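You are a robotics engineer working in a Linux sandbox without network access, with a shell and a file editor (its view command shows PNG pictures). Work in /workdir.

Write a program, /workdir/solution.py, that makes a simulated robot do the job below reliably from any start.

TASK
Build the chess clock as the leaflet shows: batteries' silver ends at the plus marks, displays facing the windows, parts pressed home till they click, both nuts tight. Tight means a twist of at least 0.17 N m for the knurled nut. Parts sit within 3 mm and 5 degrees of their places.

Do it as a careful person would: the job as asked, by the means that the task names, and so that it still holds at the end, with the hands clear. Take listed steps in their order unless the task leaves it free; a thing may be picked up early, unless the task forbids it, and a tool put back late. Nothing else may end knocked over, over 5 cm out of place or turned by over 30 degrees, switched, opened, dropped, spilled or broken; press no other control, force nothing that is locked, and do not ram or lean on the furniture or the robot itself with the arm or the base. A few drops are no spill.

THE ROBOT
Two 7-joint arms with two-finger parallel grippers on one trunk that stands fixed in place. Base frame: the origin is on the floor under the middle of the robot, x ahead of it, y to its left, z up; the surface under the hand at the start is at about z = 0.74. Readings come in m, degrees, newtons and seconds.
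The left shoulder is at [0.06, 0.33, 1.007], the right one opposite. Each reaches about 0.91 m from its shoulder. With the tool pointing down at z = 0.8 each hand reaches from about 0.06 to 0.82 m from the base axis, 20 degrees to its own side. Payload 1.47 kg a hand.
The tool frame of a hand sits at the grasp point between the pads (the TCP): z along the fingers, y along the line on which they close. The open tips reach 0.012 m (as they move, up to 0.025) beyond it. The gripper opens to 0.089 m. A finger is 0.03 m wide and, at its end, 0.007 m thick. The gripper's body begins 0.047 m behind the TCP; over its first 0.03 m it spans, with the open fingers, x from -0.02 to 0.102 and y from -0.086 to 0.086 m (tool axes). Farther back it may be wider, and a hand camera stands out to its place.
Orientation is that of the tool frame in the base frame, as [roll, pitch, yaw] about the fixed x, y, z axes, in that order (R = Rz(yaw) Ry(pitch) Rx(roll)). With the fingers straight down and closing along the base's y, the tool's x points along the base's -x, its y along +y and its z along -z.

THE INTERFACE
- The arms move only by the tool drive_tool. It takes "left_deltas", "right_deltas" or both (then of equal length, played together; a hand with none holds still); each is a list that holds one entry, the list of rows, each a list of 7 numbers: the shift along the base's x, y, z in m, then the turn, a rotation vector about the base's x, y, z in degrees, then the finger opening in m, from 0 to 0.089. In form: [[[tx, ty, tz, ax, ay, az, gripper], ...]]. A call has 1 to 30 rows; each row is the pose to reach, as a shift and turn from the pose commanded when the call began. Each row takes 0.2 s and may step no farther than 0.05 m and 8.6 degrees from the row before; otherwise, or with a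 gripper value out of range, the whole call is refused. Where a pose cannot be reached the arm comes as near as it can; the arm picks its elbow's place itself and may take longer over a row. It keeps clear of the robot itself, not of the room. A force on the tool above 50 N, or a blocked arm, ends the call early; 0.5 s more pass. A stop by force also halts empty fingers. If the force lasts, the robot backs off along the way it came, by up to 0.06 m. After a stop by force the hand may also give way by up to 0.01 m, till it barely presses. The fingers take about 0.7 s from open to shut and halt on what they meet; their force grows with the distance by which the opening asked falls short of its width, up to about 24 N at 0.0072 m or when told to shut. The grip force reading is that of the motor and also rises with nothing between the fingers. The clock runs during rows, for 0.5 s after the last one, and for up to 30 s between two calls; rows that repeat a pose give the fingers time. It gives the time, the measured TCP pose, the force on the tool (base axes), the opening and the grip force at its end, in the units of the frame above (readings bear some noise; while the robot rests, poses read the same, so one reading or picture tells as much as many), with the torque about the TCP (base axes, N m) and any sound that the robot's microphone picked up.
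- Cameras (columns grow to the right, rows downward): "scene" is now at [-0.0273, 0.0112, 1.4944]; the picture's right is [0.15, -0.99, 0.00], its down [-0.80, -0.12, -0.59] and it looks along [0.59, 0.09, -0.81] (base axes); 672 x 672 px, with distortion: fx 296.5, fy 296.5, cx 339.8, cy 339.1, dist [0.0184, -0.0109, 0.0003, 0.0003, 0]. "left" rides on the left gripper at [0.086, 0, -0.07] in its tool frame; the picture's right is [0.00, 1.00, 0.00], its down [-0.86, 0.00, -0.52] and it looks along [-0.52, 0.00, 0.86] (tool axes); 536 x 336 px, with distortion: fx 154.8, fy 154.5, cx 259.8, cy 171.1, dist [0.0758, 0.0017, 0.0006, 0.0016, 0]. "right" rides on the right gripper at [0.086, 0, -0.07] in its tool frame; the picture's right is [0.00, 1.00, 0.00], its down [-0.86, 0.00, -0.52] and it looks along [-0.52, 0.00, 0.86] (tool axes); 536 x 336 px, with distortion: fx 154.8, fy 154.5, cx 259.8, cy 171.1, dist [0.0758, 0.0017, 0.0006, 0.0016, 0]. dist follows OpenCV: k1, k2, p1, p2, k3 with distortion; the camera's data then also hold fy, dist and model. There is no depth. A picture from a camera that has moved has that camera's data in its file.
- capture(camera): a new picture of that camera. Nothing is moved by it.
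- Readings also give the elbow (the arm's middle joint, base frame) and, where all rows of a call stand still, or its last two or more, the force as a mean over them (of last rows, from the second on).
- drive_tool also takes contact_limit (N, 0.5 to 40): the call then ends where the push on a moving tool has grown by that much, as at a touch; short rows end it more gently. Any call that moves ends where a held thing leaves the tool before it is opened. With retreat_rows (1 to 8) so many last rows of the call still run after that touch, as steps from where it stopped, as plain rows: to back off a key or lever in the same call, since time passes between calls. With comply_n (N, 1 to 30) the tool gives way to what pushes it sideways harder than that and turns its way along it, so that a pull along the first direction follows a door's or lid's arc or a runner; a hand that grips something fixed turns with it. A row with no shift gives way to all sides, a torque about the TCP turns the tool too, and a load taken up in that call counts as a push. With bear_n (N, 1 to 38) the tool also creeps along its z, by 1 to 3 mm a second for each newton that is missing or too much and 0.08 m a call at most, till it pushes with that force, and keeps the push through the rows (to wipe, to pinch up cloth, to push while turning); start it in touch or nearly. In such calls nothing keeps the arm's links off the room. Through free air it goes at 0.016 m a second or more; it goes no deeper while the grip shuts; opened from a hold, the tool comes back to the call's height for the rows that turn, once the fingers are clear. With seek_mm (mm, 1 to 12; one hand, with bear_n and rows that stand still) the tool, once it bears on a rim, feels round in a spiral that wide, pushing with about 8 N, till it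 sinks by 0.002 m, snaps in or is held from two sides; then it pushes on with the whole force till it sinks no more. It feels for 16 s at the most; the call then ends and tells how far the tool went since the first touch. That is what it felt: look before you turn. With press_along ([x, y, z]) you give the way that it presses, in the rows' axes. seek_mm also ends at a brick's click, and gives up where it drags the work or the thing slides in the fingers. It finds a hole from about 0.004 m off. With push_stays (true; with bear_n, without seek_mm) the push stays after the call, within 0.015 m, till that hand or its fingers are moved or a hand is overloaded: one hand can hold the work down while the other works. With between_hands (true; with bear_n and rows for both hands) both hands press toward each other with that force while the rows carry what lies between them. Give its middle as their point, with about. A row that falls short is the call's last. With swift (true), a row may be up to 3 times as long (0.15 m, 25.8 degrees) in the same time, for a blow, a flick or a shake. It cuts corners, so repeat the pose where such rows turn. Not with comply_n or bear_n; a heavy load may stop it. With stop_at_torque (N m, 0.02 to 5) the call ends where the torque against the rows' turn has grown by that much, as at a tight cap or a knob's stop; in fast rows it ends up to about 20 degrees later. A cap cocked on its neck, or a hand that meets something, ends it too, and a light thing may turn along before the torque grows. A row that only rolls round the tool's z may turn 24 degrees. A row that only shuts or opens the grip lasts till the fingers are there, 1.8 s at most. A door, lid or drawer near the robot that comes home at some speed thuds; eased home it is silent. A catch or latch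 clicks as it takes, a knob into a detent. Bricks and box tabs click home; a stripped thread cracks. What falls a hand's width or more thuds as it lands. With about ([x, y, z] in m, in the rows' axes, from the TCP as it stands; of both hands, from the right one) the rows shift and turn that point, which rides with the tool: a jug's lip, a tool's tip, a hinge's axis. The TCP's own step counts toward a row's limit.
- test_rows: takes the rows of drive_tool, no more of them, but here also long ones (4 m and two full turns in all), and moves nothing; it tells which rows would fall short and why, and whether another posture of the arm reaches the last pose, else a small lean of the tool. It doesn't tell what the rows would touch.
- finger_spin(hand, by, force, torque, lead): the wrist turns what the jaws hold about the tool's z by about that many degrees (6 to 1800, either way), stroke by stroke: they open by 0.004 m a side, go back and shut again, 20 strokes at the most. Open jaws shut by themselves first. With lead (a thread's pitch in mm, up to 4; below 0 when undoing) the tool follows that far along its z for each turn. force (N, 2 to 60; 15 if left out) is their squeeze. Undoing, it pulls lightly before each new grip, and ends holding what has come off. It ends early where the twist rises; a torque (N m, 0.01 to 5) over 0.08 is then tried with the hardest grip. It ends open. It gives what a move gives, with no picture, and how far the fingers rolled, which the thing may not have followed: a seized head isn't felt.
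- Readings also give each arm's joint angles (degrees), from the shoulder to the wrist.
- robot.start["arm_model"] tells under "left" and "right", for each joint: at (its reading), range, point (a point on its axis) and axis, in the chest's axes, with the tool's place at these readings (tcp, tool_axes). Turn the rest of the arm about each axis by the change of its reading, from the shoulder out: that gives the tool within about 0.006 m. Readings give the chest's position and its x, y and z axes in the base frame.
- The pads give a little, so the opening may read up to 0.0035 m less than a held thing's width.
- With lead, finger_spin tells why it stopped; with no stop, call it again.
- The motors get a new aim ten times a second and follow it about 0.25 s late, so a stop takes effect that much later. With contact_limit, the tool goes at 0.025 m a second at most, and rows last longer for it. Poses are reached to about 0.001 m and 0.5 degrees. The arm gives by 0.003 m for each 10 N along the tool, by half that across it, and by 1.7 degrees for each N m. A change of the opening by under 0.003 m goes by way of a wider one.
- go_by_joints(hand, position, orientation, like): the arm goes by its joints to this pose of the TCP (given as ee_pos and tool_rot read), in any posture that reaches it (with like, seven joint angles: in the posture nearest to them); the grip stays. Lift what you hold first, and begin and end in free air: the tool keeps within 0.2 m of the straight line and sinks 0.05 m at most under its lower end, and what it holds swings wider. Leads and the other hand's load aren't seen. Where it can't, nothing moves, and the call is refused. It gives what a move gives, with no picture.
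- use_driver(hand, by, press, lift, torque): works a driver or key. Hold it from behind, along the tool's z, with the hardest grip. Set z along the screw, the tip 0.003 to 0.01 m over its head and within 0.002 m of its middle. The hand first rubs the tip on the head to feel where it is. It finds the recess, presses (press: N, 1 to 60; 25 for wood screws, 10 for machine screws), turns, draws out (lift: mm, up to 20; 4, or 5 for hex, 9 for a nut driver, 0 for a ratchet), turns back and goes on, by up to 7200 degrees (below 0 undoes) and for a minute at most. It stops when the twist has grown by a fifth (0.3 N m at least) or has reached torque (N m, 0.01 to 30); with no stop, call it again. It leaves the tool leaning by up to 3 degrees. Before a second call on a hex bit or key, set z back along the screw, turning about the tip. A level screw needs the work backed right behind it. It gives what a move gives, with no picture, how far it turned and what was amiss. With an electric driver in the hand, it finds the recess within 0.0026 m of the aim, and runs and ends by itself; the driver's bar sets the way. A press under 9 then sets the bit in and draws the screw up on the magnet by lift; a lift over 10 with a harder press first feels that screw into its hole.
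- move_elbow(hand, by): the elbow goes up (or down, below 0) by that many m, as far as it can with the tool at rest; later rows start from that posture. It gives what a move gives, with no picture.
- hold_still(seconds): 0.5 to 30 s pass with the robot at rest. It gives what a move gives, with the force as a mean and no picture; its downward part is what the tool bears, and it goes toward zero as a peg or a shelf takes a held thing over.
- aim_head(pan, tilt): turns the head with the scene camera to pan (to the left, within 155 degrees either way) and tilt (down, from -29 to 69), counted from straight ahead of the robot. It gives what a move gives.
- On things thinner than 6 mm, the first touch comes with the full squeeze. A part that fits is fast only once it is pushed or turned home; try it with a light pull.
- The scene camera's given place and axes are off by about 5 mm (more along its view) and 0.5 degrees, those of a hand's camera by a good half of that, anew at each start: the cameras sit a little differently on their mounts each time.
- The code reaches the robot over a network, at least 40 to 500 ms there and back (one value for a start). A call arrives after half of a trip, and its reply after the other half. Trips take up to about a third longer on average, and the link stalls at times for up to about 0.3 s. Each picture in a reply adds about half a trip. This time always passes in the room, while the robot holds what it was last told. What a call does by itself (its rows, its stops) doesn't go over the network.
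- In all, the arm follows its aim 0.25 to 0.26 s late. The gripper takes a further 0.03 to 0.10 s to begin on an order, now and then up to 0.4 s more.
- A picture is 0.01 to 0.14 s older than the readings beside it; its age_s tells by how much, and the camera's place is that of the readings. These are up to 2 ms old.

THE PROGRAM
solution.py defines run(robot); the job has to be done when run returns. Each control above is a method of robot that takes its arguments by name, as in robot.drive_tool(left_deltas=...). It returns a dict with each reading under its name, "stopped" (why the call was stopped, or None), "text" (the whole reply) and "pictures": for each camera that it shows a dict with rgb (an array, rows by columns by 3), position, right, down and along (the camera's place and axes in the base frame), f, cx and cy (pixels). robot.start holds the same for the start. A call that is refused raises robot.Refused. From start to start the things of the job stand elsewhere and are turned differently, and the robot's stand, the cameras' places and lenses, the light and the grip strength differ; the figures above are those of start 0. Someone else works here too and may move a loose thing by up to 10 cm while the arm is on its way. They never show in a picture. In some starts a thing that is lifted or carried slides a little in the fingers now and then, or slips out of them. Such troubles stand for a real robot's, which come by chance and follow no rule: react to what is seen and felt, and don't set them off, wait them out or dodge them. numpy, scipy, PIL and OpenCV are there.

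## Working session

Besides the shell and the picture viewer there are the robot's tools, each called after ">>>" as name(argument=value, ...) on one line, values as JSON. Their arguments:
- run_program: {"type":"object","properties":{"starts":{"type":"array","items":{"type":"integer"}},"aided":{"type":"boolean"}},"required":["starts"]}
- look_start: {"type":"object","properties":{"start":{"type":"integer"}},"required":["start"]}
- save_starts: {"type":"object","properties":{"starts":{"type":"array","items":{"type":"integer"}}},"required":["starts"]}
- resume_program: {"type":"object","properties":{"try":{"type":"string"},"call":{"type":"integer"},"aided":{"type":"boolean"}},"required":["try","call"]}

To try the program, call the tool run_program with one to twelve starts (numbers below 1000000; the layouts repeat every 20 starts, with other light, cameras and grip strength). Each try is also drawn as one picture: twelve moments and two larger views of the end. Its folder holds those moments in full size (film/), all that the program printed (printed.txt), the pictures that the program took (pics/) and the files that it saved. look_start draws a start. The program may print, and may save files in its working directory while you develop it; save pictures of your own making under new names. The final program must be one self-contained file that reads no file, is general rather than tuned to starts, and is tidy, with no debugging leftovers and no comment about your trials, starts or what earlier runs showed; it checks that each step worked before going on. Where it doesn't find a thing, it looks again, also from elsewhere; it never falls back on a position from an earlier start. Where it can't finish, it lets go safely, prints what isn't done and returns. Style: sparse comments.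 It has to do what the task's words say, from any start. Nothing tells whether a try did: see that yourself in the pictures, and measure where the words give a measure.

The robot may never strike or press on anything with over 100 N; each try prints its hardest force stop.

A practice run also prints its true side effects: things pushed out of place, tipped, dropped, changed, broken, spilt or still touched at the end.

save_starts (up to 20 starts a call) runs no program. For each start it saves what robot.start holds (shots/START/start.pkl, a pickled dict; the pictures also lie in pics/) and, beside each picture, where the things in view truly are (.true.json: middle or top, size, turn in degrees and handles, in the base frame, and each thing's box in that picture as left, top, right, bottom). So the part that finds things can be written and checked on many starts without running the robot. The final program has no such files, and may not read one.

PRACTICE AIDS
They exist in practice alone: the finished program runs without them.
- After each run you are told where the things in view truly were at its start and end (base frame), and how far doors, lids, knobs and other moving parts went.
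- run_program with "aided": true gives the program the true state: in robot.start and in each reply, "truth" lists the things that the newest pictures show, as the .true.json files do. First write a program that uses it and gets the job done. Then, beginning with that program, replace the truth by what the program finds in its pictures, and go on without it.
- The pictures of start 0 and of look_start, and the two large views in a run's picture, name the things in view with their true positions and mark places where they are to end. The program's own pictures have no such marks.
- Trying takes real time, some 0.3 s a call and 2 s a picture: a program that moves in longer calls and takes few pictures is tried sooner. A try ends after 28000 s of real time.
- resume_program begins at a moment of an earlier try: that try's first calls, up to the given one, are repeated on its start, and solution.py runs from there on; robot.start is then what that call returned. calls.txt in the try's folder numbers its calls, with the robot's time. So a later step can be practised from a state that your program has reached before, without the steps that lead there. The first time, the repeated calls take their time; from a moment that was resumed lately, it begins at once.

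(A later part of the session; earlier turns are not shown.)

>>> run_program(starts=[0,1,3,4,5,6,7,9,10,11,12,19], aided=true)

```text
start 0: the program ran to its end; ended at 1921 s after 470 calls; force stops 12, the hardest at 50 N; side effects: none; picture: runs/017_start0/film.png
truly, at the start (base frame, m): window panel middle [0.575, 0.405, 0.769], turned -106.0 degrees; long panel middle [0.623, 0.391, 0.769], turned -106.0 degrees; short panel middle [0.541, 0.469, 0.769], turned -106.0 degrees; short panel middle [0.512, 0.369, 0.769], turned -106.0 degrees; top panel middle [0.553, -0.177, 0.749], turned -131.0 degrees; timer module middle [0.602, -0.32, 0.747], turned -145.0 degrees; buzzer middle [0.41, 0.296, 0.748], turned -109.0 degrees; battery middle [0.399, 0.242, 0.747], turned -91.0 degrees; display module middle [0.332, 0.336, 0.762], turned -96.0 degrees; battery middle [0.414, 0.557, 0.747], turned 112.0 degrees; display module middle [0.323, 0.251, 0.762], turned -96.0 degrees; knurled nut middle [0.38, -0.126, 0.746], turned -55.0 degrees; knurled nut middle [0.391, -0.344, 0.746], turned 54.0 degrees; large button middle [0.401, 0.083, 0.748], turned 116.0 degrees; large button middle [0.652, 0.122, 0.748], turned -139.0 degrees; small button middle [0.398, 0.014, 0.748], turned 22.0 degrees
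truly, at the end (base frame, m): window panel middle [0.575, 0.405, 0.769], turned -106.0 degrees; long panel middle [0.623, 0.391, 0.769], turned -106.0 degrees; short panel middle [0.541, 0.469, 0.769], turned -106.0 degrees; short panel middle [0.512, 0.369, 0.769], turned -106.0 degrees; top panel middle [0.553, -0.177, 0.749], turned -131.0 degrees; timer module middle [0.485, 0.084, 0.76], turned -90.0 degrees; buzzer middle [0.497, 0.058, 0.757], turned 99.0 degrees; battery middle [0.513, 0.14, 0.759], turned -90.0 degrees; display module middle [0.332, 0.336, 0.762], turned -96.0 degrees; battery middle [0.513, 0.056, 0.759], turned -88.0 degrees; display module middle [0.323, 0.251, 0.762], turned -96.0 degrees; knurled nut middle [0.38, -0.126, 0.746], turned -55.0 degrees; knurled nut middle [0.391, -0.344, 0.746], turned 54.0 degrees; large button middle [0.401, 0.083, 0.748], turned 116.0 degrees; large button middle [0.652, 0.122, 0.748], turned -139.0 degrees; small button middle [0.398, 0.014, 0.748], turned 22.0 degrees
   [469] drive_ l {} F[0.7, 1.2, -0.8] w0.0002 stops so far: 12, the hardest at 50 N
   [470] drive_ l {} F[-0.1, -1.1, -1.4] w0.0002 stops so far: 12, the hardest at 50 N

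start 1: the program ran to its end; ended at 617 s after 238 calls; force stops 0; side effects: none; picture: runs/017_start1/film.png
truly, at the start (base frame, m): window panel middle [0.514, 0.148, 0.769], turned -95.0 degrees; long panel middle [0.563, 0.144, 0.769], turned -95.0 degrees; short panel middle [0.469, 0.205, 0.769], turned -95.0 degrees; short panel middle [0.459, 0.101, 0.769], turned -95.0 degrees; top panel middle [0.55, -0.535, 0.749], turned 76.0 degrees; timer module middle [0.4, -0.155, 0.747], turned -158.0 degrees; buzzer middle [0.362, -0.545, 0.748], turned -42.0 degrees; battery middle [0.318, 0.002, 0.747], turned 11.0 degrees; display module middle [0.363, 0.159, 0.762], turned -97.0 degrees; battery middle [0.398, 0.241, 0.747], turned -35.0 degrees; display module middle [0.352, 0.074, 0.762], turned -97.0 degrees; knurled nut middle [0.447, -0.316, 0.746], turned 159.0 degrees; knurled nut middle [0.403, -0.425, 0.746], turned -64.0 degrees; large button middle [0.41, -0.257, 0.748], turned -70.0 degrees; large button middle [0.328, -0.197, 0.748], turned 125.0 degrees; small button middle [0.593, -0.223, 0.748], turned 136.0 degrees
truly, at the end (base frame, m): window panel middle [0.514, 0.148, 0.769], turned -95.0 degrees; long panel middle [0.563, 0.144, 0.769], turned -95.0 degrees; short panel middle [0.469, 0.205, 0.769], turned -95.0 degrees; short panel middle [0.459, 0.101, 0.769], turned -95.0 degrees; top panel middle [0.55, -0.535, 0.749], turned 76.0 degrees; timer module middle [0.4, -0.155, 0.747], turned -158.0 degrees; buzzer middle [0.362, -0.545, 0.748], turned -42.0 degrees; battery middle [0.318, 0.002, 0.747], turned 11.0 degrees; display module middle [0.455, -0.144, 0.771], turned -90.0 degrees; battery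 middle [0.511, -0.057, 0.759], turned -90.0 degrees; display module middle [0.454, -0.056, 0.771], turned -90.0 degrees; knurled nut middle [0.447, -0.316, 0.746], turned 159.0 degrees; knurled nut middle [0.403, -0.425, 0.746], turned -64.0 degrees; large button middle [0.41, -0.257, 0.748], turned -70.0 degrees; large button middle [0.328, -0.197, 0.748], turned 125.0 degrees; small button middle [0.593, -0.223, 0.748], turned 136.0 degrees
[235] DONE display board 484.81 -98.80 739.88 0.00 0.00 0.43 true-est [-0.1 -1.   0.1]
The clock is built.

start 3: the program ran to its end; ended at 375 s after 159 calls; force stops 0; side effects: none; picture: runs/017_start3/film.png
truly, at the start (base frame, m): window panel middle [0.576, 0.32, 0.769], turned -72.0 degrees; long panel middle [0.623, 0.336, 0.769], turned -72.0 degrees; short panel middle [0.512, 0.353, 0.769], turned -72.0 degrees; short panel middle [0.545, 0.255, 0.769], turned -72.0 degrees; top panel middle [0.566, -0.152, 0.749], turned -173.0 degrees; timer module middle [0.449, -0.002, 0.747], turned 129.0 degrees; buzzer middle [0.372, -0.416, 0.748], turned -46.0 degrees; battery middle [0.355, 0.474, 0.747], turned -32.0 degrees; display module middle [0.356, 0.276, 0.762], turned -95.0 degrees; battery middle [0.439, 0.159, 0.747], turned 164.0 degrees; display module middle [0.349, 0.191, 0.762], turned -95.0 degrees; knurled nut middle [0.39, -0.276, 0.746], turned -179.0 degrees; knurled nut middle [0.38, -0.113, 0.746], turned 152.0 degrees; large button middle [0.395, 0.007, 0.748], turned -20.0 degrees; large button middle [0.449, -0.344, 0.748], turned 81.0 degrees; small button middle [0.378, -0.321, 0.748], turned -140.0 degrees
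truly, at the end (base frame, m): window panel middle [0.496, 0.049, 0.775], turned -90.0 degrees; long panel middle [0.574, 0.05, 0.775], turned -90.0 degrees; short panel middle [0.512, 0.353, 0.769], turned -71.0 degrees; short panel middle [0.535, 0.136, 0.775], turned 0.0 degrees; top panel middle [0.566, -0.152, 0.749], turned -173.0 degrees; timer module middle [0.449, -0.002, 0.747], turned 129.0 degrees; buzzer middle [0.372, -0.416, 0.748], turned -46.0 degrees; battery middle [0.355, 0.474, 0.747], turned -32.0 degrees; display module middle [0.505, 0.006, 0.771], turned -90.0 degrees; battery middle [0.439, 0.159, 0.747], turned 164.0 degrees; display module middle [0.505, 0.094, 0.771], turned -90.0 degrees; knurled nut middle [0.39, -0.276, 0.746], turned -179.0 degrees; knurled nut middle [0.38, -0.113, 0.746], turned 152.0 degrees; large button middle [0.395, 0.007, 0.748], turned -20.0 degrees; large button middle [0.449, -0.344, 0.748], turned 81.0 degrees; small button middle [0.378, -0.321, 0.748], turned -140.0 degrees
[157] DONE short panel board 535.53 49.96 740.30 0.00 0.00 -0.07 true-est [-0.6  0.  -0.3]
The clock is built.

start 4: the program ran to its end; ended at 701 s after 252 calls; force stops 0; side effects: none; picture: runs/017_start4/film.png
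truly, at the start (base frame, m): window panel middle [0.603, 0.34, 0.769], turned -128.0 degrees; long panel middle [0.642, 0.309, 0.769], turned -128.0 degrees; short panel middle [0.595, 0.412, 0.769], turned -128.0 degrees; short panel middle [0.531, 0.33, 0.769], turned -128.0 degrees; top panel middle [0.549, -0.284, 0.749], turned -176.0 degrees; timer module middle [0.453, 0.194, 0.747], turned -83.0 degrees; buzzer middle [0.485, -0.033, 0.748], turned 95.0 degrees; battery middle [0.38, 0.569, 0.747], turned 25.0 degrees; display module middle [0.391, 0.309, 0.762], turned -89.0 degrees; battery middle [0.328, 0.275, 0.747], turned -51.0 degrees; display module middle [0.392, 0.223, 0.762], turned -89.0 degrees; knurled nut middle [0.376, -0.043, 0.746], turned -54.0 degrees; knurled nut middle [0.477, -0.074, 0.746], turned 57.0 degrees; large button middle [0.617, -0.08, 0.748], turned 128.0 degrees; large button middle [0.572, -0.134, 0.748], turned -77.0 degrees; small button middle [0.45, 0.123, 0.748], turned 20.0 degrees
truly, at the end (base frame, m): window panel middle [0.603, 0.34, 0.769], turned -128.0 degrees; long panel middle [0.642, 0.309, 0.769], turned -128.0 degrees; short panel middle [0.595, 0.412, 0.769], turned -128.0 degrees; short panel middle [0.531, 0.33, 0.769], turned -128.0 degrees; top panel middle [0.549, -0.284, 0.749], turned -176.0 degrees; timer module middle [0.453, 0.194, 0.747], turned -83.0 degrees; buzzer middle [0.485, -0.033, 0.748], turned 95.0 degrees; battery middle [0.56, 0.149, 0.759], turned -93.0 degrees; display module middle [0.391, 0.309, 0.762], turned -89.0 degrees; battery middle [0.556, 0.065, 0.759], turned -93.0 degrees; display module middle [0.392, 0.223, 0.762], turned -89.0 degrees; knurled nut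 middle [0.376, -0.043, 0.746], turned -54.0 degrees; knurled nut middle [0.477, -0.074, 0.746], turned 57.0 degrees; large button middle [0.533, 0.16, 0.815], turned -155.0 degrees; large button middle [0.572, -0.134, 0.748], turned -77.0 degrees; small button middle [0.45, 0.123, 0.748], turned 20.0 degrees
[251] DONE yellow button board 530.94 108.46 739.67 0.00 0.00 -2.71 true-est [-30.4  51.6   0.8]
The clock is built.

start 5: the program ran to its end; ended at 2466 s after 831 calls; force stops 0; side effects: none; picture: runs/017_start5/film.png
truly, at the start (base frame, m): window panel middle [0.659, 0.201, 0.769], turned -81.0 degrees; long panel middle [0.709, 0.208, 0.769], turned -81.0 degrees; short panel middle [0.602, 0.245, 0.769], turned -81.0 degrees; short panel middle [0.618, 0.142, 0.769], turned -81.0 degrees; top panel middle [0.687, -0.358, 0.749], turned 11.0 degrees; timer module middle [0.483, -0.109, 0.747], turned 10.0 degrees; buzzer middle [0.54, -0.158, 0.748], turned -34.0 degrees; battery middle [0.548, 0.216, 0.747], turned 85.0 degrees; display module middle [0.462, 0.127, 0.762], turned -102.0 degrees; battery middle [0.713, 0.032, 0.747], turned 46.0 degrees; display module middle [0.444, 0.043, 0.762], turned -102.0 degrees; knurled nut middle [0.533, -0.412, 0.746], turned 3.0 degrees; knurled nut middle [0.593, -0.493, 0.746], turned 5.0 degrees; large button middle [0.638, -0.253, 0.748], turned -179.0 degrees; large button middle [0.446, -0.434, 0.748], turned 155.0 degrees; small button middle [0.483, -0.288, 0.748], turned 11.0 degrees
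truly, at the end (base frame, m): window panel middle [0.594, -0.096, 0.775], turned -90.0 degrees; short panel middle [0.634, -0.183, 0.775], turned 0.0 degrees; short panel middle [0.633, -0.011, 0.775], turned 0.0 degrees; top panel middle [0.634, -0.096, 0.809], turned -90.0 degrees; display module middle [0.603, -0.141, 0.771], turned -90.0 degrees; display module middle [0.603, -0.053, 0.771], turned -90.0 degrees; knurled nut middle [0.673, -0.01, 0.811], turned 0.0 degrees; knurled nut middle [0.673, -0.184, 0.811], turned 25.0 degrees; large button middle [0.633, -0.045, 0.815], turned 167.0 degrees; large button middle [0.633, -0.149, 0.815], turned -165.0 degrees; small button middle [0.603, -0.097, 0.815], turned 13.0 degrees; small button middle [0.663, -0.097, 0.815], turned 88.0 degrees
[830] DONE red button board 633.63 -97.06 739.82 0.00 0.00 0.13 true-est [-0.6  0.1  0.7]
The clock is built.

start 6: the program ran to its end; ended at 1289 s after 485 calls; force stops 0; side effects: none; picture: runs/017_start6/film.png
truly, at the start (base frame, m): window panel middle [0.734, 0.325, 0.769], turned -93.0 degrees; long panel middle [0.784, 0.323, 0.769], turned -93.0 degrees; short panel middle [0.686, 0.379, 0.769], turned -93.0 degrees; short panel middle [0.681, 0.276, 0.769], turned -93.0 degrees; top panel middle [0.739, -0.226, 0.749], turned 117.0 degrees; timer module middle [0.532, -0.267, 0.747], turned 165.0 degrees; buzzer middle [0.462, -0.387, 0.748], turned 125.0 degrees; battery middle [0.573, 0.548, 0.747], turned -59.0 degrees; display module middle [0.562, 0.3, 0.762], turned -91.0 degrees; battery middle [0.599, 0.429, 0.747], turned 7.0 degrees; display module middle [0.561, 0.214, 0.762], turned -91.0 degrees; knurled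 nut middle [0.551, -0.133, 0.746], turned 168.0 degrees; knurled nut middle [0.473, -0.201, 0.746], turned -31.0 degrees; large button middle [0.545, -0.05, 0.748], turned 122.0 degrees; large button middle [0.607, -0.197, 0.748], turned 98.0 degrees; small button middle [0.452, -0.006, 0.748], turned 65.0 degrees
truly, at the end (base frame, m): window panel middle [0.596, 0.051, 0.775], turned 90.0 degrees; short panel middle [0.636, -0.035, 0.775], turned -180.0 degrees; top panel middle [0.636, 0.051, 0.809], turned -90.0 degrees; display module middle [0.606, 0.007, 0.771], turned -90.0 degrees; display module middle [0.605, 0.095, 0.771], turned -89.0 degrees; knurled nut middle [0.674, 0.139, 0.811], turned -12.0 degrees; knurled nut middle [0.676, -0.035, 0.811], turned -15.0 degrees; large button middle [0.635, 0.103, 0.815], turned 78.0 degrees; large button middle [0.636, -0.001, 0.815], turned 142.0 degrees; small button middle [0.605, 0.051, 0.815], turned 22.0 degrees; small button middle [0.665, 0.052, 0.815], turned 156.0 degrees; battery holder middle [0.485, 0.4, 0.743], turned -90.0 degrees
[483] DONE red button board 635.32 50.81 739.76 0.00 0.00 0.40 true-est [-0.3  0.4  0.7]
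The clock is built.

start 7: the program ran to its end; ended at 1188 s after 436 calls; force stops 0; side effects: none; picture: runs/017_start7/film.png
truly, at the start (base frame, m): window panel middle [0.567, 0.214, 0.769], turned -92.0 degrees; long panel middle [0.617, 0.212, 0.769], turned -92.0 degrees; short panel middle [0.519, 0.267, 0.769], turned -92.0 degrees; short panel middle [0.515, 0.163, 0.769], turned -92.0 degrees; top panel middle [0.66, -0.273, 0.749], turned 64.0 degrees; timer module middle [0.472, -0.309, 0.747], turned 38.0 degrees; buzzer middle [0.709, -0.048, 0.748], turned 133.0 degrees; battery middle [0.677, 0.139, 0.747], turned 173.0 degrees; display module middle [0.432, 0.132, 0.762], turned -95.0 degrees; battery middle [0.741, 0.048, 0.747], turned -22.0 degrees; display module middle [0.425, 0.046, 0.762], turned -95.0 degrees; knurled nut middle [0.502, -0.413, 0.746], turned 119.0 degrees; knurled nut middle [0.413, -0.418, 0.746], turned 98.0 degrees; large button middle [0.663, 0.072, 0.748], turned 100.0 degrees; large button middle [0.724, -0.126, 0.748], turned -51.0 degrees; small button middle [0.47, -0.122, 0.748], turned 18.0 degrees
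truly, at the end (base frame, m): window panel middle [0.548, -0.046, 0.775], turned -91.0 degrees; short panel middle [0.586, -0.132, 0.775], turned -1.0 degrees; top panel middle [0.587, -0.045, 0.809], turned -91.0 degrees; display module middle [0.556, -0.09, 0.771], turned -90.0 degrees; display module middle [0.557, -0.002, 0.771], turned -91.0 degrees; knurled nut middle [0.626, -0.134, 0.811], turned 137.0 degrees; knurled nut middle [0.628, 0.04, 0.811], turned 130.0 degrees; large button middle [0.587, 0.006, 0.815], turned 18.0 degrees; large button middle [0.586, -0.098, 0.815], turned -53.0 degrees; small button middle [0.557, -0.046, 0.815], turned -13.0 degrees; small button middle [0.617, -0.046, 0.815], turned 14.0 degrees; battery holder middle [0.435, 0.3, 0.743], turned -90.0 degrees
[435] DONE red button board 586.97 -45.75 739.98 0.00 0.00 -0.52 true-est [ 0.  -0.5  0.5]
The clock is built.

start 9: the program ran to its end; ended at 1467 s after 561 calls; force stops 0; side effects: none; picture: runs/017_start9/film.png
truly, at the start (base frame, m): window panel middle [0.65, 0.265, 0.769], turned -102.0 degrees; long panel middle [0.699, 0.254, 0.769], turned -102.0 degrees; short panel middle [0.613, 0.327, 0.769], turned -102.0 degrees; short panel middle [0.59, 0.225, 0.769], turned -102.0 degrees; top panel middle [0.792, -0.205, 0.749], turned 67.0 degrees; timer module middle [0.609, -0.126, 0.747], turned 16.0 degrees; buzzer middle [0.541, -0.012, 0.748], turned -20.0 degrees; battery middle [0.451, 0.059, 0.747], turned 137.0 degrees; display module middle [0.531, 0.282, 0.762], turned -90.0 degrees; battery middle [0.539, 0.471, 0.747], turned -19.0 degrees; display module middle [0.531, 0.196, 0.762], turned -90.0 degrees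; knurled nut middle [0.442, -0.216, 0.746], turned 74.0 degrees; knurled nut middle [0.582, -0.303, 0.746], turned -7.0 degrees; large button middle [0.775, 0.102, 0.748], turned 62.0 degrees; large button middle [0.827, -0.032, 0.748], turned -13.0 degrees; small button middle [0.607, -0.185, 0.748], turned 41.0 degrees
truly, at the end (base frame, m): window panel middle [0.595, 0.057, 0.775], turned 91.0 degrees; long panel middle [0.673, 0.056, 0.775], turned 91.0 degrees; short panel middle [0.635, -0.029, 0.775], turned -179.0 degrees; top panel middle [0.634, 0.058, 0.809], turned -89.0 degrees; display module middle [0.605, 0.012, 0.771], turned -89.0 degrees; display module middle [0.604, 0.1, 0.771], turned -89.0 degrees; knurled nut middle [0.673, 0.144, 0.811], turned 94.0 degrees; knurled nut middle [0.675, -0.03, 0.811], turned 27.0 degrees; large button middle [0.633, 0.109, 0.815], turned 107.0 degrees; large button middle [0.635, 0.005, 0.815], turned 3.0 degrees; small button middle [0.604, 0.056, 0.815], turned 27.0 degrees; small button middle [0.664, 0.057, 0.815], turned 32.0 degrees; battery holder middle [0.485, 0.4, 0.743], turned -90.0 degrees
[559] DONE red button board 634.18 57.64 740.02 0.00 0.00 0.78 true-est [-0.2 -1.2  0.5]
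The clock is built.

start 10: the program ran to its end; ended at 1413 s after 479 calls; force stops 0; side effects: none; picture: runs/017_start10/film.png
truly, at the start (base frame, m): window panel middle [0.533, 0.283, 0.769], turned -89.0 degrees; long panel middle [0.583, 0.284, 0.769], turned -89.0 degrees; short panel middle [0.482, 0.334, 0.769], turned -89.0 degrees; short panel middle [0.485, 0.23, 0.769], turned -89.0 degrees; top panel middle [0.611, -0.23, 0.749], turned 92.0 degrees; timer module middle [0.689, 0.024, 0.747], turned 0.0 degrees; buzzer middle [0.323, 0.232, 0.748], turned 46.0 degrees; battery middle [0.574, 0.431, 0.747], turned -36.0 degrees; display module middle [0.384, 0.286, 0.762], turned -87.0 degrees; battery middle [0.692, 0.182, 0.747], turned -123.0 degrees; display module middle [0.388, 0.2, 0.762], turned -87.0 degrees; knurled nut middle [0.376, -0.097, 0.746], turned -60.0 degrees; knurled nut middle [0.484, -0.247, 0.746], turned -126.0 degrees; large button middle [0.39, 0.078, 0.748], turned 15.0 degrees; large button middle [0.565, -0.374, 0.748], turned -142.0 degrees; small button middle [0.732, -0.006, 0.748], turned 168.0 degrees
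truly, at the end (base frame, m): window panel middle [0.496, 0.051, 0.775], turned -90.0 degrees; short panel middle [0.536, -0.035, 0.775], turned 0.0 degrees; top panel middle [0.536, 0.051, 0.809], turned -90.0 degrees; display module middle [0.506, 0.006, 0.771], turned -90.0 degrees; display module middle [0.506, 0.094, 0.771], turned -90.0 degrees; knurled nut middle [0.576, 0.138, 0.811], turned -55.0 degrees; knurled nut middle [0.576, -0.036, 0.811], turned -109.0 degrees; large button middle [0.536, 0.103, 0.815], turned -15.0 degrees; large button middle [0.536, -0.001, 0.815], turned -83.0 degrees; small button middle [0.506, 0.051, 0.815], turned -42.0 degrees; small button middle [0.566, 0.051, 0.815], turned -168.0 degrees; battery holder middle [0.385, 0.4, 0.743], turned -90.0 degrees; display holder middle [0.386, 0.243, 0.744], turned -87.0 degrees; panel rack middle [0.533, 0.283, 0.748], turned -89.0 degrees
[478] DONE red button board 536.13 50.51 740.16 0.00 0.00 0.12 true-est [-0.1  0.5  0.3]
The clock is built.

start 11: the program ran to its end; ended at 1697 s after 624 calls; force stops 0; side effects: none; picture: runs/017_start11/film.png
truly, at the start (base frame, m): window panel middle [0.51, 0.269, 0.769], turned -99.0 degrees; long panel middle [0.56, 0.261, 0.769], turned -99.0 degrees; short panel middle [0.469, 0.328, 0.769], turned -99.0 degrees; short panel middle [0.453, 0.226, 0.769], turned -99.0 degrees; top panel middle [0.69, -0.319, 0.749], turned 93.0 degrees; timer module middle [0.285, -0.021, 0.747], turned 82.0 degrees; buzzer middle [0.562, -0.112, 0.748], turned 18.0 degrees; battery middle [0.529, 0.115, 0.747], turned -165.0 degrees; display module middle [0.321, 0.144, 0.762], turned -85.0 degrees; battery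 middle [0.445, 0.086, 0.747], turned -161.0 degrees; display module middle [0.329, 0.059, 0.762], turned -85.0 degrees; knurled nut middle [0.359, -0.235, 0.746], turned -129.0 degrees; knurled nut middle [0.336, -0.532, 0.746], turned 94.0 degrees; large button middle [0.396, -0.085, 0.748], turned -145.0 degrees; large button middle [0.568, -0.178, 0.748], turned 168.0 degrees; small button middle [0.469, -0.227, 0.748], turned 84.0 degrees
truly, at the end (base frame, m): window panel middle [0.444, -0.056, 0.775], turned 90.0 degrees; short panel middle [0.484, -0.143, 0.775], turned -180.0 degrees; short panel middle [0.483, 0.029, 0.775], turned 0.0 degrees; top panel middle [0.484, -0.057, 0.809], turned -90.0 degrees; display module middle [0.453, -0.102, 0.771], turned -90.0 degrees; display module middle [0.453, -0.014, 0.771], turned -90.0 degrees; knurled nut middle [0.524, -0.144, 0.811], turned -149.0 degrees; knurled nut middle [0.523, 0.03, 0.811], turned -155.0 degrees; large button middle [0.483, -0.005, 0.815], turned -39.0 degrees; large button middle [0.483, -0.109, 0.815], turned -116.0 degrees; small button middle [0.453, -0.058, 0.815], turned 55.0 degrees; small button middle [0.513, -0.057, 0.815], turned -163.0 degrees; battery holder middle [0.335, 0.3, 0.743], turned -90.0 degrees; panel rack middle [0.511, 0.269, 0.748], turned -99.0 degrees
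[623] DONE red button board 483.85 -57.78 740.08 0.00 0.00 0.12 true-est [-0.8 -0.2  0.4]
The clock is built.

start 12: the program ran to its end; ended at 2007 s after 665 calls; force stops 0; side effects: none; picture: runs/017_start12/film.png
truly, at the start (base frame, m): window panel middle [0.751, 0.28, 0.769], turned -85.0 degrees; long panel middle [0.8, 0.284, 0.769], turned -85.0 degrees; short panel middle [0.696, 0.328, 0.769], turned -85.0 degrees; short panel middle [0.705, 0.224, 0.769], turned -85.0 degrees; top panel middle [0.696, -0.398, 0.749], turned -88.0 degrees; timer module middle [0.754, -0.048, 0.747], turned -83.0 degrees; buzzer middle [0.508, -0.3, 0.748], turned 31.0 degrees; battery middle [0.469, 0.262, 0.747], turned -177.0 degrees; display module middle [0.529, 0.194, 0.762], turned -82.0 degrees; battery middle [0.591, 0.355, 0.747], turned 145.0 degrees; display module middle [0.541, 0.109, 0.762], turned -82.0 degrees; knurled nut middle [0.49, -0.357, 0.746], turned 30.0 degrees; knurled nut middle [0.54, -0.357, 0.746], turned -82.0 degrees; large button middle [0.558, -0.522, 0.748], turned -106.0 degrees; large button middle [0.509, -0.004, 0.748], turned -39.0 degrees; small button middle [0.543, -0.101, 0.748], turned 42.0 degrees
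truly, at the end (base frame, m): window panel middle [0.594, 0.008, 0.775], turned -93.0 degrees; long panel middle [0.672, 0.004, 0.775], turned -93.0 degrees; short panel middle [0.629, -0.08, 0.775], turned -3.0 degrees; top panel middle [0.633, 0.007, 0.809], turned -93.0 degrees; display module middle [0.601, -0.036, 0.771], turned -93.0 degrees; display module middle [0.606, 0.052, 0.771], turned -93.0 degrees; knurled nut middle [0.669, -0.083, 0.811], turned 40.0 degrees; knurled nut middle [0.678, 0.091, 0.811], turned -48.0 degrees; large button middle [0.636, 0.058, 0.815], turned -64.0 degrees; large button middle [0.631, -0.046, 0.815], turned -12.0 degrees; small button middle [0.603, 0.008, 0.815], turned 40.0 degrees; small button middle [0.663, 0.005, 0.815], turned 157.0 degrees; battery holder middle [0.502, 0.315, 0.743], turned -76.0 degrees
[663] DONE red button board 632.83 6.30 739.67 0.00 0.00 -2.82 true-est [0.1 0.2 0.8]
The clock is built.

start 19: the program ran to its end; ended at 1517 s after 517 calls; force stops 0; side effects: none; picture: runs/017_start19/film.png
truly, at the start (base frame, m): window panel middle [0.659, 0.256, 0.769], turned -98.0 degrees; long panel middle [0.709, 0.248, 0.769], turned -98.0 degrees; short panel middle [0.618, 0.314, 0.769], turned -98.0 degrees; short panel middle [0.602, 0.211, 0.769], turned -98.0 degrees; top panel middle [0.671, -0.455, 0.749], turned -160.0 degrees; timer module middle [0.767, -0.3, 0.747], turned -56.0 degrees; buzzer middle [0.501, -0.128, 0.748], turned -55.0 degrees; battery middle [0.571, 0.118, 0.747], turned -150.0 degrees; display module middle [0.493, 0.177, 0.762], turned -101.0 degrees; battery middle [0.772, 0.032, 0.747], turned 179.0 degrees; display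 module middle [0.476, 0.092, 0.762], turned -101.0 degrees; knurled nut middle [0.477, -0.305, 0.746], turned 39.0 degrees; knurled nut middle [0.523, -0.388, 0.746], turned 95.0 degrees; large button middle [0.594, -0.309, 0.748], turned -133.0 degrees; large button middle [0.684, -0.21, 0.748], turned 43.0 degrees; small button middle [0.515, -0.232, 0.748], turned -151.0 degrees
truly, at the end (base frame, m): window panel middle [0.595, -0.048, 0.775], turned 91.0 degrees; short panel middle [0.636, -0.135, 0.775], turned -179.0 degrees; short panel middle [0.633, 0.037, 0.775], turned 1.0 degrees; top panel middle [0.635, -0.049, 0.809], turned -89.0 degrees; display module middle [0.605, -0.094, 0.771], turned -89.0 degrees; display module middle [0.603, -0.006, 0.771], turned -89.0 degrees; knurled nut middle [0.676, -0.135, 0.811], turned 42.0 degrees; knurled nut middle [0.673, 0.039, 0.811], turned 85.0 degrees; large button middle [0.633, 0.003, 0.815], turned -72.0 degrees; large button middle [0.635, -0.101, 0.815], turned 44.0 degrees; small button middle [0.604, -0.049, 0.815], turned -157.0 degrees; small button middle [0.664, -0.048, 0.815], turned 123.0 degrees; battery holder middle [0.485, 0.3, 0.743], turned -90.0 degrees
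[516] DONE red button board 634.56 -48.71 740.03 0.00 0.00 0.91 true-est [-0.6  0.2  0.5]
The clock is built.
```

```bash
cd /workdir && mkdir -p keep/017 && cp -r runs/017_* keep/017/ && ./ev 017 0 1 3 4 5 6 7 9 10 11 12 19
```

```text
== 0
[90] DROP buzzer 1.0
[92] TROUBLE buzzer it has left the fingers
[107] FOUND buzzer [0.501 0.063 0.757] 75 e [-0.1 -0.5 0.3]
[121] FOUND buzzer [0.501 0.063 0.757] 75 e [-0.5 -0.6 0.1]
[135] FOUND buzzer [0.501 0.063 0.757] 75 e [-0.3 -0.5 0.4]
[149] FOUND buzzer [0.501 0.063 0.757] 74 e [-0.3 -0.7 0.1]
[172] FOUND buzzer [0.501 0.061 0.758] 74 e [-0.7 -0.3 -0.2]
[173] TROUBLE buzzer the left hand did not arrive: stopped in row 22 (left hand): the force on the tool passed
[187] FOUND buzzer [0.501 0.061 0.758] 72 e [-0.7 -0.6 -0.3]
[190] TROUBLE buzzer the left hand did not arrive: stopped in row 5 (left hand): the force on the tool passed 
[204] FOUND buzzer [0.501 0.061 0.758] 74 e [-0.5 -0.5 -0.2]
[206] TROUBLE buzzer the left hand did not arrive: stopped in row 4 (left hand): the force on the tool passed 
[208] TROUBLE buzzer the left hand did not arrive: stopped in row 5 (left hand): the force on the tool passed 
[222] FOUND buzzer [0.501 0.061 0.758] 71 e [-0.6 -0.6 -0.1]
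[224] TROUBLE buzzer the left hand did not arrive: stopped in row 4 (left hand): the force on the tool passed 
[238] FOUND buzzer [0.501 0.061 0.758 ] 75 e [-0.5 -0.5 -0. ]
[239] TROUBLE buzzer the left hand did not arrive: stopped in row 22 (left hand): the force on the tool passed
[253] FOUND buzzer [0.501 0.061 0.758 ] 75 e [-0.4 -0.2 -0. ]
[267] FOUND buzzer [0.501 0.061 0.757] 75 e [-0.5 -0.4 0.2]
[281] FOUND buzzer [0.501 0.061 0.758] 75 e [-0.5 -0.3 -0.1]
[295] FOUND buzzer [0.501 0.061 0.757] 73 e [-0.4 -0.5 0.3]
[297] TROUBLE buzzer the left hand did not arrive: stopped in row 4 (left hand): the force on the tool passed 
[299] TROUBLE buzzer the left hand did not arrive: stopped in row 5 (left hand): the force on the tool passed 
[313] FOUND buzzer [0.501 0.061 0.758] 73 e [-0.6 -0.3 -0.3]
[327] FOUND buzzer [0.501 0.061 0.758] 75 e [-0.6 -0.3 -0.4]
[329] TROUBLE buzzer the left hand did not arrive: stopped in row 4 (left hand): the force on the tool passed 
[331] TROUBLE buzzer the left hand did not arrive: stopped in row 5 (left hand): the force on the tool passed 
[345] FOUND buzzer [0.501 0.061 0.758] 74 e [-0.6 -0.3 -0.1]
[347] TROUBLE buzzer the left hand did not arrive: stopped in row 4 (left hand): the force on the tool passed 
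[351] DEFEAT buzzer too many attempts have failed
[410] DROP battery 0.85
[412] TROUBLE battery it has left the fingers
[443] FOUND battery [0.600 0.134 0.747 ] 0 e [ 0.2 -0.1 0. ]
== 1
[69] TROUBLE battery the fingers did not close on it
[82] FOUND battery [0.398 0.241 0.746] 0 e [-0.2 -0.3 0.1]
[131] DROP display 1.0
[133] TROUBLE display it has left the fingers
[149] FOUND display [ 0.434 -0.131 0.754] 90 e [-0.6 0.1 -0.2]
[159] SETDOWN display [ 0.333 -0.091 0.739] 89.998 36.000
[176] FOUND display [ 0.334 -0.090 0.743] 90 e [ 0.1 -0.7 -0.4]
[189] TROUBLE display the fingers did not close on it
[204] FOUND display [ 0.400 -0.113 0.743] 90 e [-0.3 0.1 -0.8]
[215] HANDOVER display 
[222] taken 0.007
== 3
[123] DROP window panel 1.0
[125] TROUBLE window panel it has left the fingers
[135] FOUND window panel [0.496 0.048 0.775] 0 e [-0.1 0.2 -0.3]
== 4
[116] DROP white button 0.5
[118] TROUBLE white button it has left the fingers
[186] FOUND white button [0.752 0.054 0.747] 0 e [-0.7 -0.1 0.3]
[217] DROP yellow button 0.5
[219] TROUBLE yellow button it has left the fingers
[232] FOUND yellow button [0.496 0.092 0.757] 0 e [-46.4 30.8 -9.7]
== 5
[82] TROUBLE buzzer it did not click home
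[120] PLAN battery 3.03 RELAY
[134] SETDOWN battery [ 0.515 -0.028 0.739] 0.0 5.499
[162] TROUBLE battery it has left the fingers
[175] FOUND battery [ 0.687 -0.052 0.754] 21 e [-0.1 0.1 0.4]
[191] FOUND battery [ 0.687 -0.051 0.754] 20 e [-0.3 -0.2 0.2]
[207] FOUND battery [ 0.687 -0.052 0.754] 19 e [-0.3 -0. 0.2]
[223] FOUND battery [ 0.687 -0.051 0.754] 21 e [-0.2 -0.3 0.2]
[239] FOUND battery [ 0.687 -0.051 0.754] 20 e [-0.3 -0.2 0.5]
[255] FOUND battery [ 0.687 -0.051 0.754] 21 e [-0.3 -0.1 0.4]
[271] FOUND battery [ 0.687 -0.051 0.754] 20 e [-0.5 -0.2 0.2]
[287] FOUND battery [ 0.687 -0.051 0.754] 21 e [-0.7 -0.3 -0.7]
[303] FOUND battery [ 0.687 -0.051 0.754] 20 e [-0.7 -0.3 -0.9]
[319] FOUND battery [ 0.687 -0.051 0.754] 19 e [-0.7 -0.3 -0.9]
[335] FOUND battery [ 0.688 -0.051 0.754] 20 e [-0.7 0.2 -0.4]
[351] FOUND battery [ 0.688 -0.051 0.754] 20 e [-0.6 0.2 -0.5]
[383] FOUND battery [ 0.688 -0.051 0.754] 19 e [ 0.3 0.1 -0.5]
[510] TROUBLE window panel it has left the fingers
[520] FOUND window panel [0.682 0.204 0.757] 90 e [-0.1 -0.8 0.2]
[535] HANDOVER window panel 
[544] taken 0.004
[730] TROUBLE black button it did not click home
[746] TROUBLE black button it has left the fingers
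[774] FOUND black button [ 0.529 -0.186 0.747] 0 e [ 0.2 -0.3 0.2]
== 6
[90] TROUBLE buzzer it did not click home
== 7
[99] PLAN battery 7.28 RELAY
[111] SETDOWN battery [ 0.433 -0.201 0.74 ] 8.537e-07 5.365
== 9
[69] TROUBLE buzzer it is not between the fingers
[74] TROUBLE buzzer it is not where it was
[323] PLAN top panel 5.47 RELAY
[331] SETDOWN top panel [ 0.682 -0.413 0.74 ] 0.0 1.995
[332] TROUBLE top panel it has left the fingers
[343] FOUND top panel [ 0.751 -0.281 0.749] 0 e [ 0.1 -0.5 -0.5]
[401] TROUBLE nut it did not go on its stud
== 10
[81] SETDOWN buzzer [ 0.367 -0.262 0.740] 0.0 5.115e-11
[102] FOUND buzzer [ 0.367 -0.260 0.748] 0 e [-0.5 -0.1 -0.4]
== 11
[120] TROUBLE buzzer it did not click home
[148] SETDOWN buzzer [ 0.317 -0.146 0.740] 8.537e-07 5.715e-10
[165] FOUND buzzer [ 0.315 -0.152 0.748] 0 e [-0.5 0.2 -0.3]
[407] TROUBLE top panel it has moved in the fingers
[504] FOUND nut [ 0.359 -0.235 0.746] 0 e [-0.5 0.2 -0.6]
[579] TROUBLE yellow button it is not where it was
== 12
[74] TROUBLE buzzer it is not between the fingers
[77] TROUBLE buzzer it is not where it was
[96] SETDOWN buzzer [ 0.466 -0.136 0.739] 8.537e-07 3.161e-06
[112] FOUND buzzer [ 0.465 -0.136 0.747] 0 e [0.9 0.5 0.1]
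[132] SETDOWN buzzer [ 0.466 -0.136 0.739] 173.841 36.000
[149] FOUND buzzer [ 0.464 -0.136 0.747] 0 e [ 0.3 -0.2 0.1]
[168] SETDOWN buzzer [ 0.466 -0.136 0.739] 170.916 36.000
[185] FOUND buzzer [ 0.464 -0.137 0.747] 0 e [ 0.9 -0.2 0.1]
[213] PLAN timer 9.83 RELAY
[226] SETDOWN timer [ 0.466 -0.184 0.739] 0.0 3.488
[451] PLAN nut 1.05 RELAY
[460] SETDOWN nut [ 0.474 -0.128 0.739] 0.0 2.609e-07
[461] TROUBLE nut it has left the fingers
[493] FOUND nut [ 0.512 -0.271 0.746] 0 e [ 0.6 0.4 -0.2]
[517] SETDOWN nut [ 0.470 -0.179 0.739] 0.0 6.429e-06
[536] FOUND nut [ 0.47 -0.179 0.746] 0 e [ 0. -0.1 -0.2]
== 19
[327] PLAN nut 1.04 RELAY
[339] SETDOWN nut [ 0.475 -0.050 0.74 ] 0.0 2.425e-07
[454] TROUBLE yellow button it has moved in the fingers
[496] TROUBLE red button it did not click home
```

```bash
cd /workdir && ./sl 017 0 105 192 220 | grep -v resolve | head -60
```

```text
[107] FOUND buzzer [0.5011 0.0635 0.7577] 75 true-est [-0.1 -0.5 0.3]
[107] PLAN buzzer 49.84 ('right', np.float64(0.020987834972573546), ([ 0.53, 0.07, 0.78, 151.39, -3.11, 14.68]), '-26.14 0.00 31.52 0.00 119.69 0.00') 
[107] NUDGE buzzer 22.196146420007786 [0.0783 0.0166 0. ]
 [110] l {cl: 6} F[0.3, -0.8, 0.6] w0.0003 r2: CONTACT
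[121] FOUND buzzer [0.5015 0.0636 0.7579] 75 true-est [-0.5 -0.6 0.1]
[121] PLAN buzzer 53.89 ('right', np.float64(0.020987834972573546), ([ 0.51, 0.07, 0.78, 150.84, 3.17, -14.66]), '-21.67 0.00 22.43 0.00 89.57 0.00') 
[121] NUDGE buzzer 23.1682815360048 [0.0782 0.0169 0. ]
 [124] l {cl: 6} F[-1.2, 1.5, 0.8] w0.0003 r2: CONTACT
[135] FOUND buzzer [0.5013 0.0635 0.7576] 75 true-est [-0.3 -0.5 0.4]
[135] PLAN buzzer 56.33 ('right', np.float64(0.020987834972573546), ([ 0.51, 0.07, 0.78, 152.79, 3.69, -14.54]), '-19.98 0.00 20.45 0.00 89.76 0.00') 
[135] NUDGE buzzer 22.75925478682994 [0.0969 0.0246 0. ]
 [138] l {cl: 6} F[-0.6, 1.1, 2.1] w0.0003 r2: CONTACT
[149] FOUND buzzer [0.5013 0.0637 0.7579] 74 true-est [-0.3 -0.7 0.1]
[149] PLAN buzzer 59.38 ('right', np.float64(0.020987834972573546), ([ 0.51, 0.07, 0.78, 152.68, 3.66, -14.55]), '-19.98 0.00 20.66 0.00 90.64 0.00') 
[149] NUDGE buzzer 23.622364368666233 [ 0.0577 -0.0164 -0. ]
 [154] r {cl: 6} F[0.3, 2.4, 0.4] w0.0 r13: CONTACT
[172] FOUND buzzer [0.5017 0.0613 0.7582] 74 true-est [-0.7 -0.3 -0.2]
[172] PLAN buzzer 56.19 ('right', np.float64(0.020987834972573546), ([ 0.51, 0.06, 0.78, 152.85, 3.66, -14.55]), '-19.98 0.00 20.87 0.00 91.39 0.00') 
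[172] NUDGE buzzer 24.808063265446492 [0.0776 0.0195 0. ]
 [173] l {} F[0.9, 0.4, 0.2] w0.0003 stops so far: 1, the hardest at 50 N | r22: the force on the tool passed its limit at 50 N (the readings are from after the stop); the commanded pose is now the measured one
The buzzer: the left hand did not arrive: r22: the force on the tool passed its limit at 50 N (the readings are from after the stop); the commanded pose is now the measured one.
[173] TROUBLE buzzer the left hand did not arrive: r22: the force on the tool passed its limit at 50 N (the readings are from after the stop); the commanded pose is now the measured one
 [174] l {} F[0.3, -0.6, -0.3] w0.0003 stops so far: 1, the hardest at 50 N
[174] PLAN buzzer 56.19 ('right', np.float64(0.020987834972573546), ([ 0.51, 0.06, 0.78, 152.85, 3.66, -14.55]), '-19.98 0.00 20.87 0.00 91.39 0.00') 
[174] NUDGE buzzer 24.808063265446492 [0.0776 0.0195 0. ]
 [175] l {} F[0.1, -1.3, 5.9] w0.0003 stops so far: 1, the hardest at 50 N
 [176] l {cl: 6} F[0.1, 0.1, 2.2] w0.0003 stops so far: 1, the hardest at 50 N | r2: CONTACT
 [177] l {} F[0.1, -0.5, -0.1] w0.0003 stops so far: 1, the hardest at 50 N
 [178] l {} F[0.4, -0.2, -0.1] w0.0003 stops so far: 1, the hardest at 50 N
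 [179] l {cl: 6} F[0.4, -0.1, 0.0] w0.0003 stops so far: 1, the hardest at 50 N
 [181] l {} F[0.0, -0.1, -0.8] w0.0003 stops so far: 1, the hardest at 50 N
 [182] l {cl: 6} F[0.9, 0.4, -0.2] w0.0003 stops so far: 1, the hardest at 50 N
 [184] l {} F[-0.3, -0.6, 0.2] w0.0003 stops so far: 1, the hardest at 50 N
 [185] l {} F[0.1, 0.1, 0.9] w0.0003 stops so far: 1, the hardest at 50 N
 [186] l {cl: 6} F[-0.9, 0.0, 0.2] w0.0003 stops so far: 1, the hardest at 50 N
[187] FOUND buzzer [0.5017 0.0616 0.7583] 72 true-est [-0.7 -0.6 -0.3]
[187] PLAN buzzer 56.15 ('right', np.float64(0.020987834972573546), ([ 0.51, 0.06, 0.78, 152.58, 3.59, -14.56]), '-20.06 0.00 21.25 0.00 92.77 0.00') 
[187] NUDGE buzzer 24.37526197895477 [0.0777 0.0192 0. ]
 [188] l {} F[0.8, -0.3, 1.3] w0.0003 stops so far: 2, the hardest at 50 N | r22: the force on the tool passed its limit at 50 N (the readings are from after the stop); the commanded pose is now the measured one
The buzzer: the left hand did not arrive: r22: the force on the tool passed its limit at 50 N (the readings are from after the stop); the commanded pose is now the measured one.
[188] TROUBLE buzzer the left hand did not arrive: r22: the force on the tool passed its limit at 50 N (the readings are from after the stop); the commanded pose is now the measured one
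 [189] l {} F[-0.3, 0.6, 0.1] w0.0003 stops so far: 2, the hardest at 50 N
[189] PLAN buzzer 56.15 ('right', np.float64(0.020987834972573546), ([ 0.51, 0.06, 0.78, 152.58, 3.59, -14.56]), '-20.06 0.00 21.25 0.00 92.77 0.00') 
[189] NUDGE buzzer 24.37526197895477 [0.0777 0.0192 0. ]
 [190] l {} F[-0.1, 0.9, 0.3] w0.0003 stops so far: 3, the hardest at 50 N | r5: the force on the tool passed its limit at 50 N (the readings are from after the stop); the commanded pose is now the measured one
The buzzer: the left hand did not arrive: r5: the force on the tool passed its limit at 50 N (the readings are from after the stop); the commanded pose is now the measured one.
[190] TROUBLE buzzer the left hand did not arrive: r5: the force on the tool passed its limit at 50 N (the readings are from after the stop); the commanded pose is now the measured one
 [191] l {} F[-0.8, -0.6, 0.3] w0.0003 stops so far: 3, the hardest at 50 N
[191] PLAN buzzer 56.15 ('right', np.float64(0.020987834972573546), ([ 0.51, 0.06, 0.78, 152.58, 3.59, -14.56]), '-20.06 0.00 21.25 0.00 92.77 0.00') 
[191] NUDGE buzzer 24.37526197895477 [0.0777 0.0192 0. ]
 [192] l {} F[-0.9, 0.4, 8.0] w0.0003 stops so far: 3, the hardest at 50 N
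```

```bash
cd /workdir && ./sl 017 5 155 210 220 | grep -v resolve | head -40; ./sl 017 5 350 410 220 | grep -v resolve | head -40
```

```text
[156] between True 0.96 184 0.15 0.20 -0.51
[157] gripped battery 0.0142 [ 0.5085 0.4242 -0.0776] [0.6, 0.4, -0.7]
[159] hold battery 0.94 108 [-0.5 0.5 0.2] [ 0. 0.07 -0.01] true-est [ 1. -0.7 -0.8]
[159] onward True 4.0 False
[161] hold battery 0.58 102 [-0. 0.1 -0.1] [ 0. -0.02 0.05] true-est [ 0.2 -0.7 -0.9]
 [162] r {cl: 6} F[0.2, -0.2, 0.2] w0.0 r15: the held thing left the tool; the commanded pose is now the measured one
The battery: it has left the fingers.
[162] TROUBLE battery it has left the fingers
[162] LOST battery [ 0.6616 -0.0585 0.7758]
[175] FOUND battery [ 0.6871 -0.0521 0.7546] 21 true-est [-0.1 0.1 0.4]
[175] PLAN battery 35.52 ('right', np.float64(0.02), ([ 0.66, -0.05, 0.79, 155.41, 0.08, -30. ]), '0.34 -0.00 43.40 -162.14 0.00 -78.16') 
[175] NUDGE battery 26.087512318142107 [ 0.052 -0.0299 0. ]
 [179] r {cl: 6} F[-1.0, 0.6, 0.7] w0.0001 r2: CONTACT
[191] FOUND battery [ 0.6873 -0.0518 0.7548] 20 true-est [-0.3 -0.2 0.2]
[191] PLAN battery 36.0 ('right', np.float64(0.02), ([ 0.66, -0.05, 0.79, 155.98, 0.38, -30. ]), '0.48 -0.00 43.30 -162.91 0.00 -76.54') 
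[191] NUDGE battery 25.86623206875874 [ 0.0523 -0.0293 0. ]
 [195] r {cl: 6} F[-0.4, 0.2, 0.4] w0.0001 r2: CONTACT
[207] FOUND battery [ 0.6873 -0.052 0.7548] 19 true-est [-0.3 -0. 0.2]
[207] PLAN battery 36.26 ('right', np.float64(0.02), ([ 0.66, -0.05, 0.79, 155.53, 0.15, -30. ]), '0.59 -0.00 43.22 -163.48 0.00 -75.33') 
[207] NUDGE battery 25.01975408073695 [ 0.0521 -0.0297 0. ]
[351] FOUND battery [ 0.6886 -0.0512 0.7545] 20 true-est [-0.6 0.2 -0.5]
[351] PLAN battery 36.44 ('right', np.float64(0.02), ([ 0.67, -0.05, 0.78, 155.07, -0.08, -15. ]), '8.51 -0.00 38.88 -171.69 0.00 -54.07') 
[351] NUDGE battery 25.399292361574243 [ 0.0518 -0.0303 0. ]
 [355] r {cl: 6} F[-0.3, -1.6, 0.1] w0.0001 r3: CONTACT
[367] FOUND battery [ 0.6886 -0.0512 0.7545] 20 true-est [-0.6 0.2 -0.5]
[367] PLAN battery 36.53 ('right', np.float64(0.02), ([ 0.65, -0.05, 0.78, 153.99, 0. , 0. ]), '32.62 -0.00 36.59 -177.38 0.00 -30.57') 
[367] NUDGE battery 25.640242703652003 [ 0.0515 -0.0307 0. ]
 [371] r {cl: 6} F[-0.5, -0.1, 0.7] w0.0001 r3: CONTACT
[383] FOUND battery [ 0.6887 -0.0511 0.7545] 19 true-est [ 0.3 0.1 -0.5]
[383] PLAN battery 16.65 ('right', np.float64(0.026000000000000002), ([ 0.71, -0.05, 0.77, 156.08, 0. , 0. ]), '-20.54 0.00 26.37 -177.56 0.00 -29.54') 
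[391] between True 0.54 170 -0.02 -0.47 -0.01 0.12 -0.00 -0.37
[392] gripped battery 0.014 [ 0.1632 -0.4163 0.3777] [0.0, 0.2, -0.7]
[394] hold battery 0.64 122 [-0.5 -0.1 -0.1] [ 0. 0. -0.1] true-est [ 0.4 -0.2 0.4]
[394] onward True 5.8 False
[396] hold battery 0.72 94 [-0.9 -0.3 0. ] [ 0. 0.06 -0. ] true-est [0.3 0.2 0.6]
[398] laid -0.32 -0.20 5.89 0.16 -0.18 0.21 [0.98, -2.25, 1.07] [-0.04, -0.03, -0.04]
[399] laid -0.68 0.10 5.21 0.16 -0.08 0.21 [0.0, -3.8, 3.4]
[402] lies true-est [-2.3 -3.5 6.2]
 [405] r {cl: 18} F[1.0, 0.1, 10.4] w0.0002 heard: snap
[405] pressed [12.9 2.1 18.9]
[407] verify battery 0.9 63 0.4
[407] DONE battery board 632.64 -97.68 739.82 0.00 0.00 1.81 true-est [ 0.2 -0.2 0.2]
[407] plus [ nan -0.77 -0.95 -0.77 -0.45 nan -1.29 -1.11 nan -0.9 -0.7 -0.89]
[407] PLAN battery 7.18 ('right', 0.022, ([ 0.55, 0.21, 0.77, 216.09, 7.96, -0.81]), '-1.04 -0.00 29.87 -179.56 0.00 -12.56') 
```

```bash
cd /workdir && ./sl 017 9 62 92 220 | head -40; echo; ./sl 017 9 323 334 220; echo; ./sl 017 12 451 462 220
```

```text
[69] between True 0.07 134 0.72 -0.61 -0.24
The buzzer: it is not between the fingers.
[69] TROUBLE buzzer it is not between the fingers
[70] PLAN buzzer 2.79 ('left', 0.031, ([ 0.54, -0.01, 0.77, 185.19, 0. , 0. ]), '0.00 0.00 32.48 -0.00 -180.00 -0.00') 
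[74] found buzzer 0.94 [ 0.473 -0.062] -4 0
The buzzer: it is not where it was.
[74] TROUBLE buzzer it is not where it was
[75] PLAN buzzer 2.78 ('left', 0.031, ([ 0.47, -0.06, 0.77, 174.87, 0. , 0. ]), '0.00 0.00 32.48 -0.00 -180.00 -0.00') 
[81] between True 0.96 138 -0.26 0.15 -2.07
[82] gripped buzzer 0.0147 [0.0388 0.1447 0.8017] [0.3, -0.2, 0.7]
[84] hold buzzer 0.83 77 [-0.8 -0.1 -0.1] [ 0. 0.01 -0. ] true-est [ 1. -0.4 0.2]
[92] shown 0.79 187 -1.48 0.42 0.07 1.37 2.46 39.46 true-est [-0.2 -0.1 -0.2]

[323] corner holes [0.39 1.29]
[323] PLAN top panel 5.47 ('right', 0.03, ([ 0.79, -0.2 , 0.77, 237.18, 13.54, -9.03]), '-10.58 -0.00 32.47 -178.25 0.00 -25.05') RELAY
[329] between True 1.0 255 -0.37 -0.36 0.04
[330] gripped top panel 0.0145 [-0.3486 -0.1924 0.1937] [-0.6, 1.1, 0.6]
[331] SETDOWN top panel [ 0.6829 -0.4134 0.74 ] 0.0 1.9956933747806205
 [332] r {} F[0.1, -0.4, -0.9] w0.0 heard: thud | r12: the held thing left the tool; the commanded pose is now the measured one
The top panel: it has left the fingers.
[332] TROUBLE top panel it has left the fingers
[332] LOST top panel [ 0.688 -0.4069 0.8583]

[451] verify top panel 1.0 240 0.0
[451] DONE top panel board 630.76 4.56 739.67 0.00 0.00 -3.18 true-est [0.2 0.5 0.8]
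[451] PLAN nut 1.05 ('right', 0.041, ([ 0.54, -0.36, 0.77, 183.23, -0. , 0. ]), '0.00 0.00 29.39 -0.00 -180.00 -0.00') RELAY
[458] between True 0.68 222 0.02 -0.14 0.00
[459] gripped nut 0.0248 [-0.3317 -0.4196 0.1851] [-0.7, -1.2, -0.2]
[460] SETDOWN nut [ 0.4745 -0.1282 0.7397] 0.0 2.6097571115057996e-07
 [461] r {} F[-0.2, 0.3, 0.0] w0.0 heard: thud | r12: the held thing left the tool; the commanded pose is now the measured one
The nut: it has left the fingers.
[461] TROUBLE nut it has left the fingers
[461] LOST nut [ 0.4756 -0.1356 0.8487]
```

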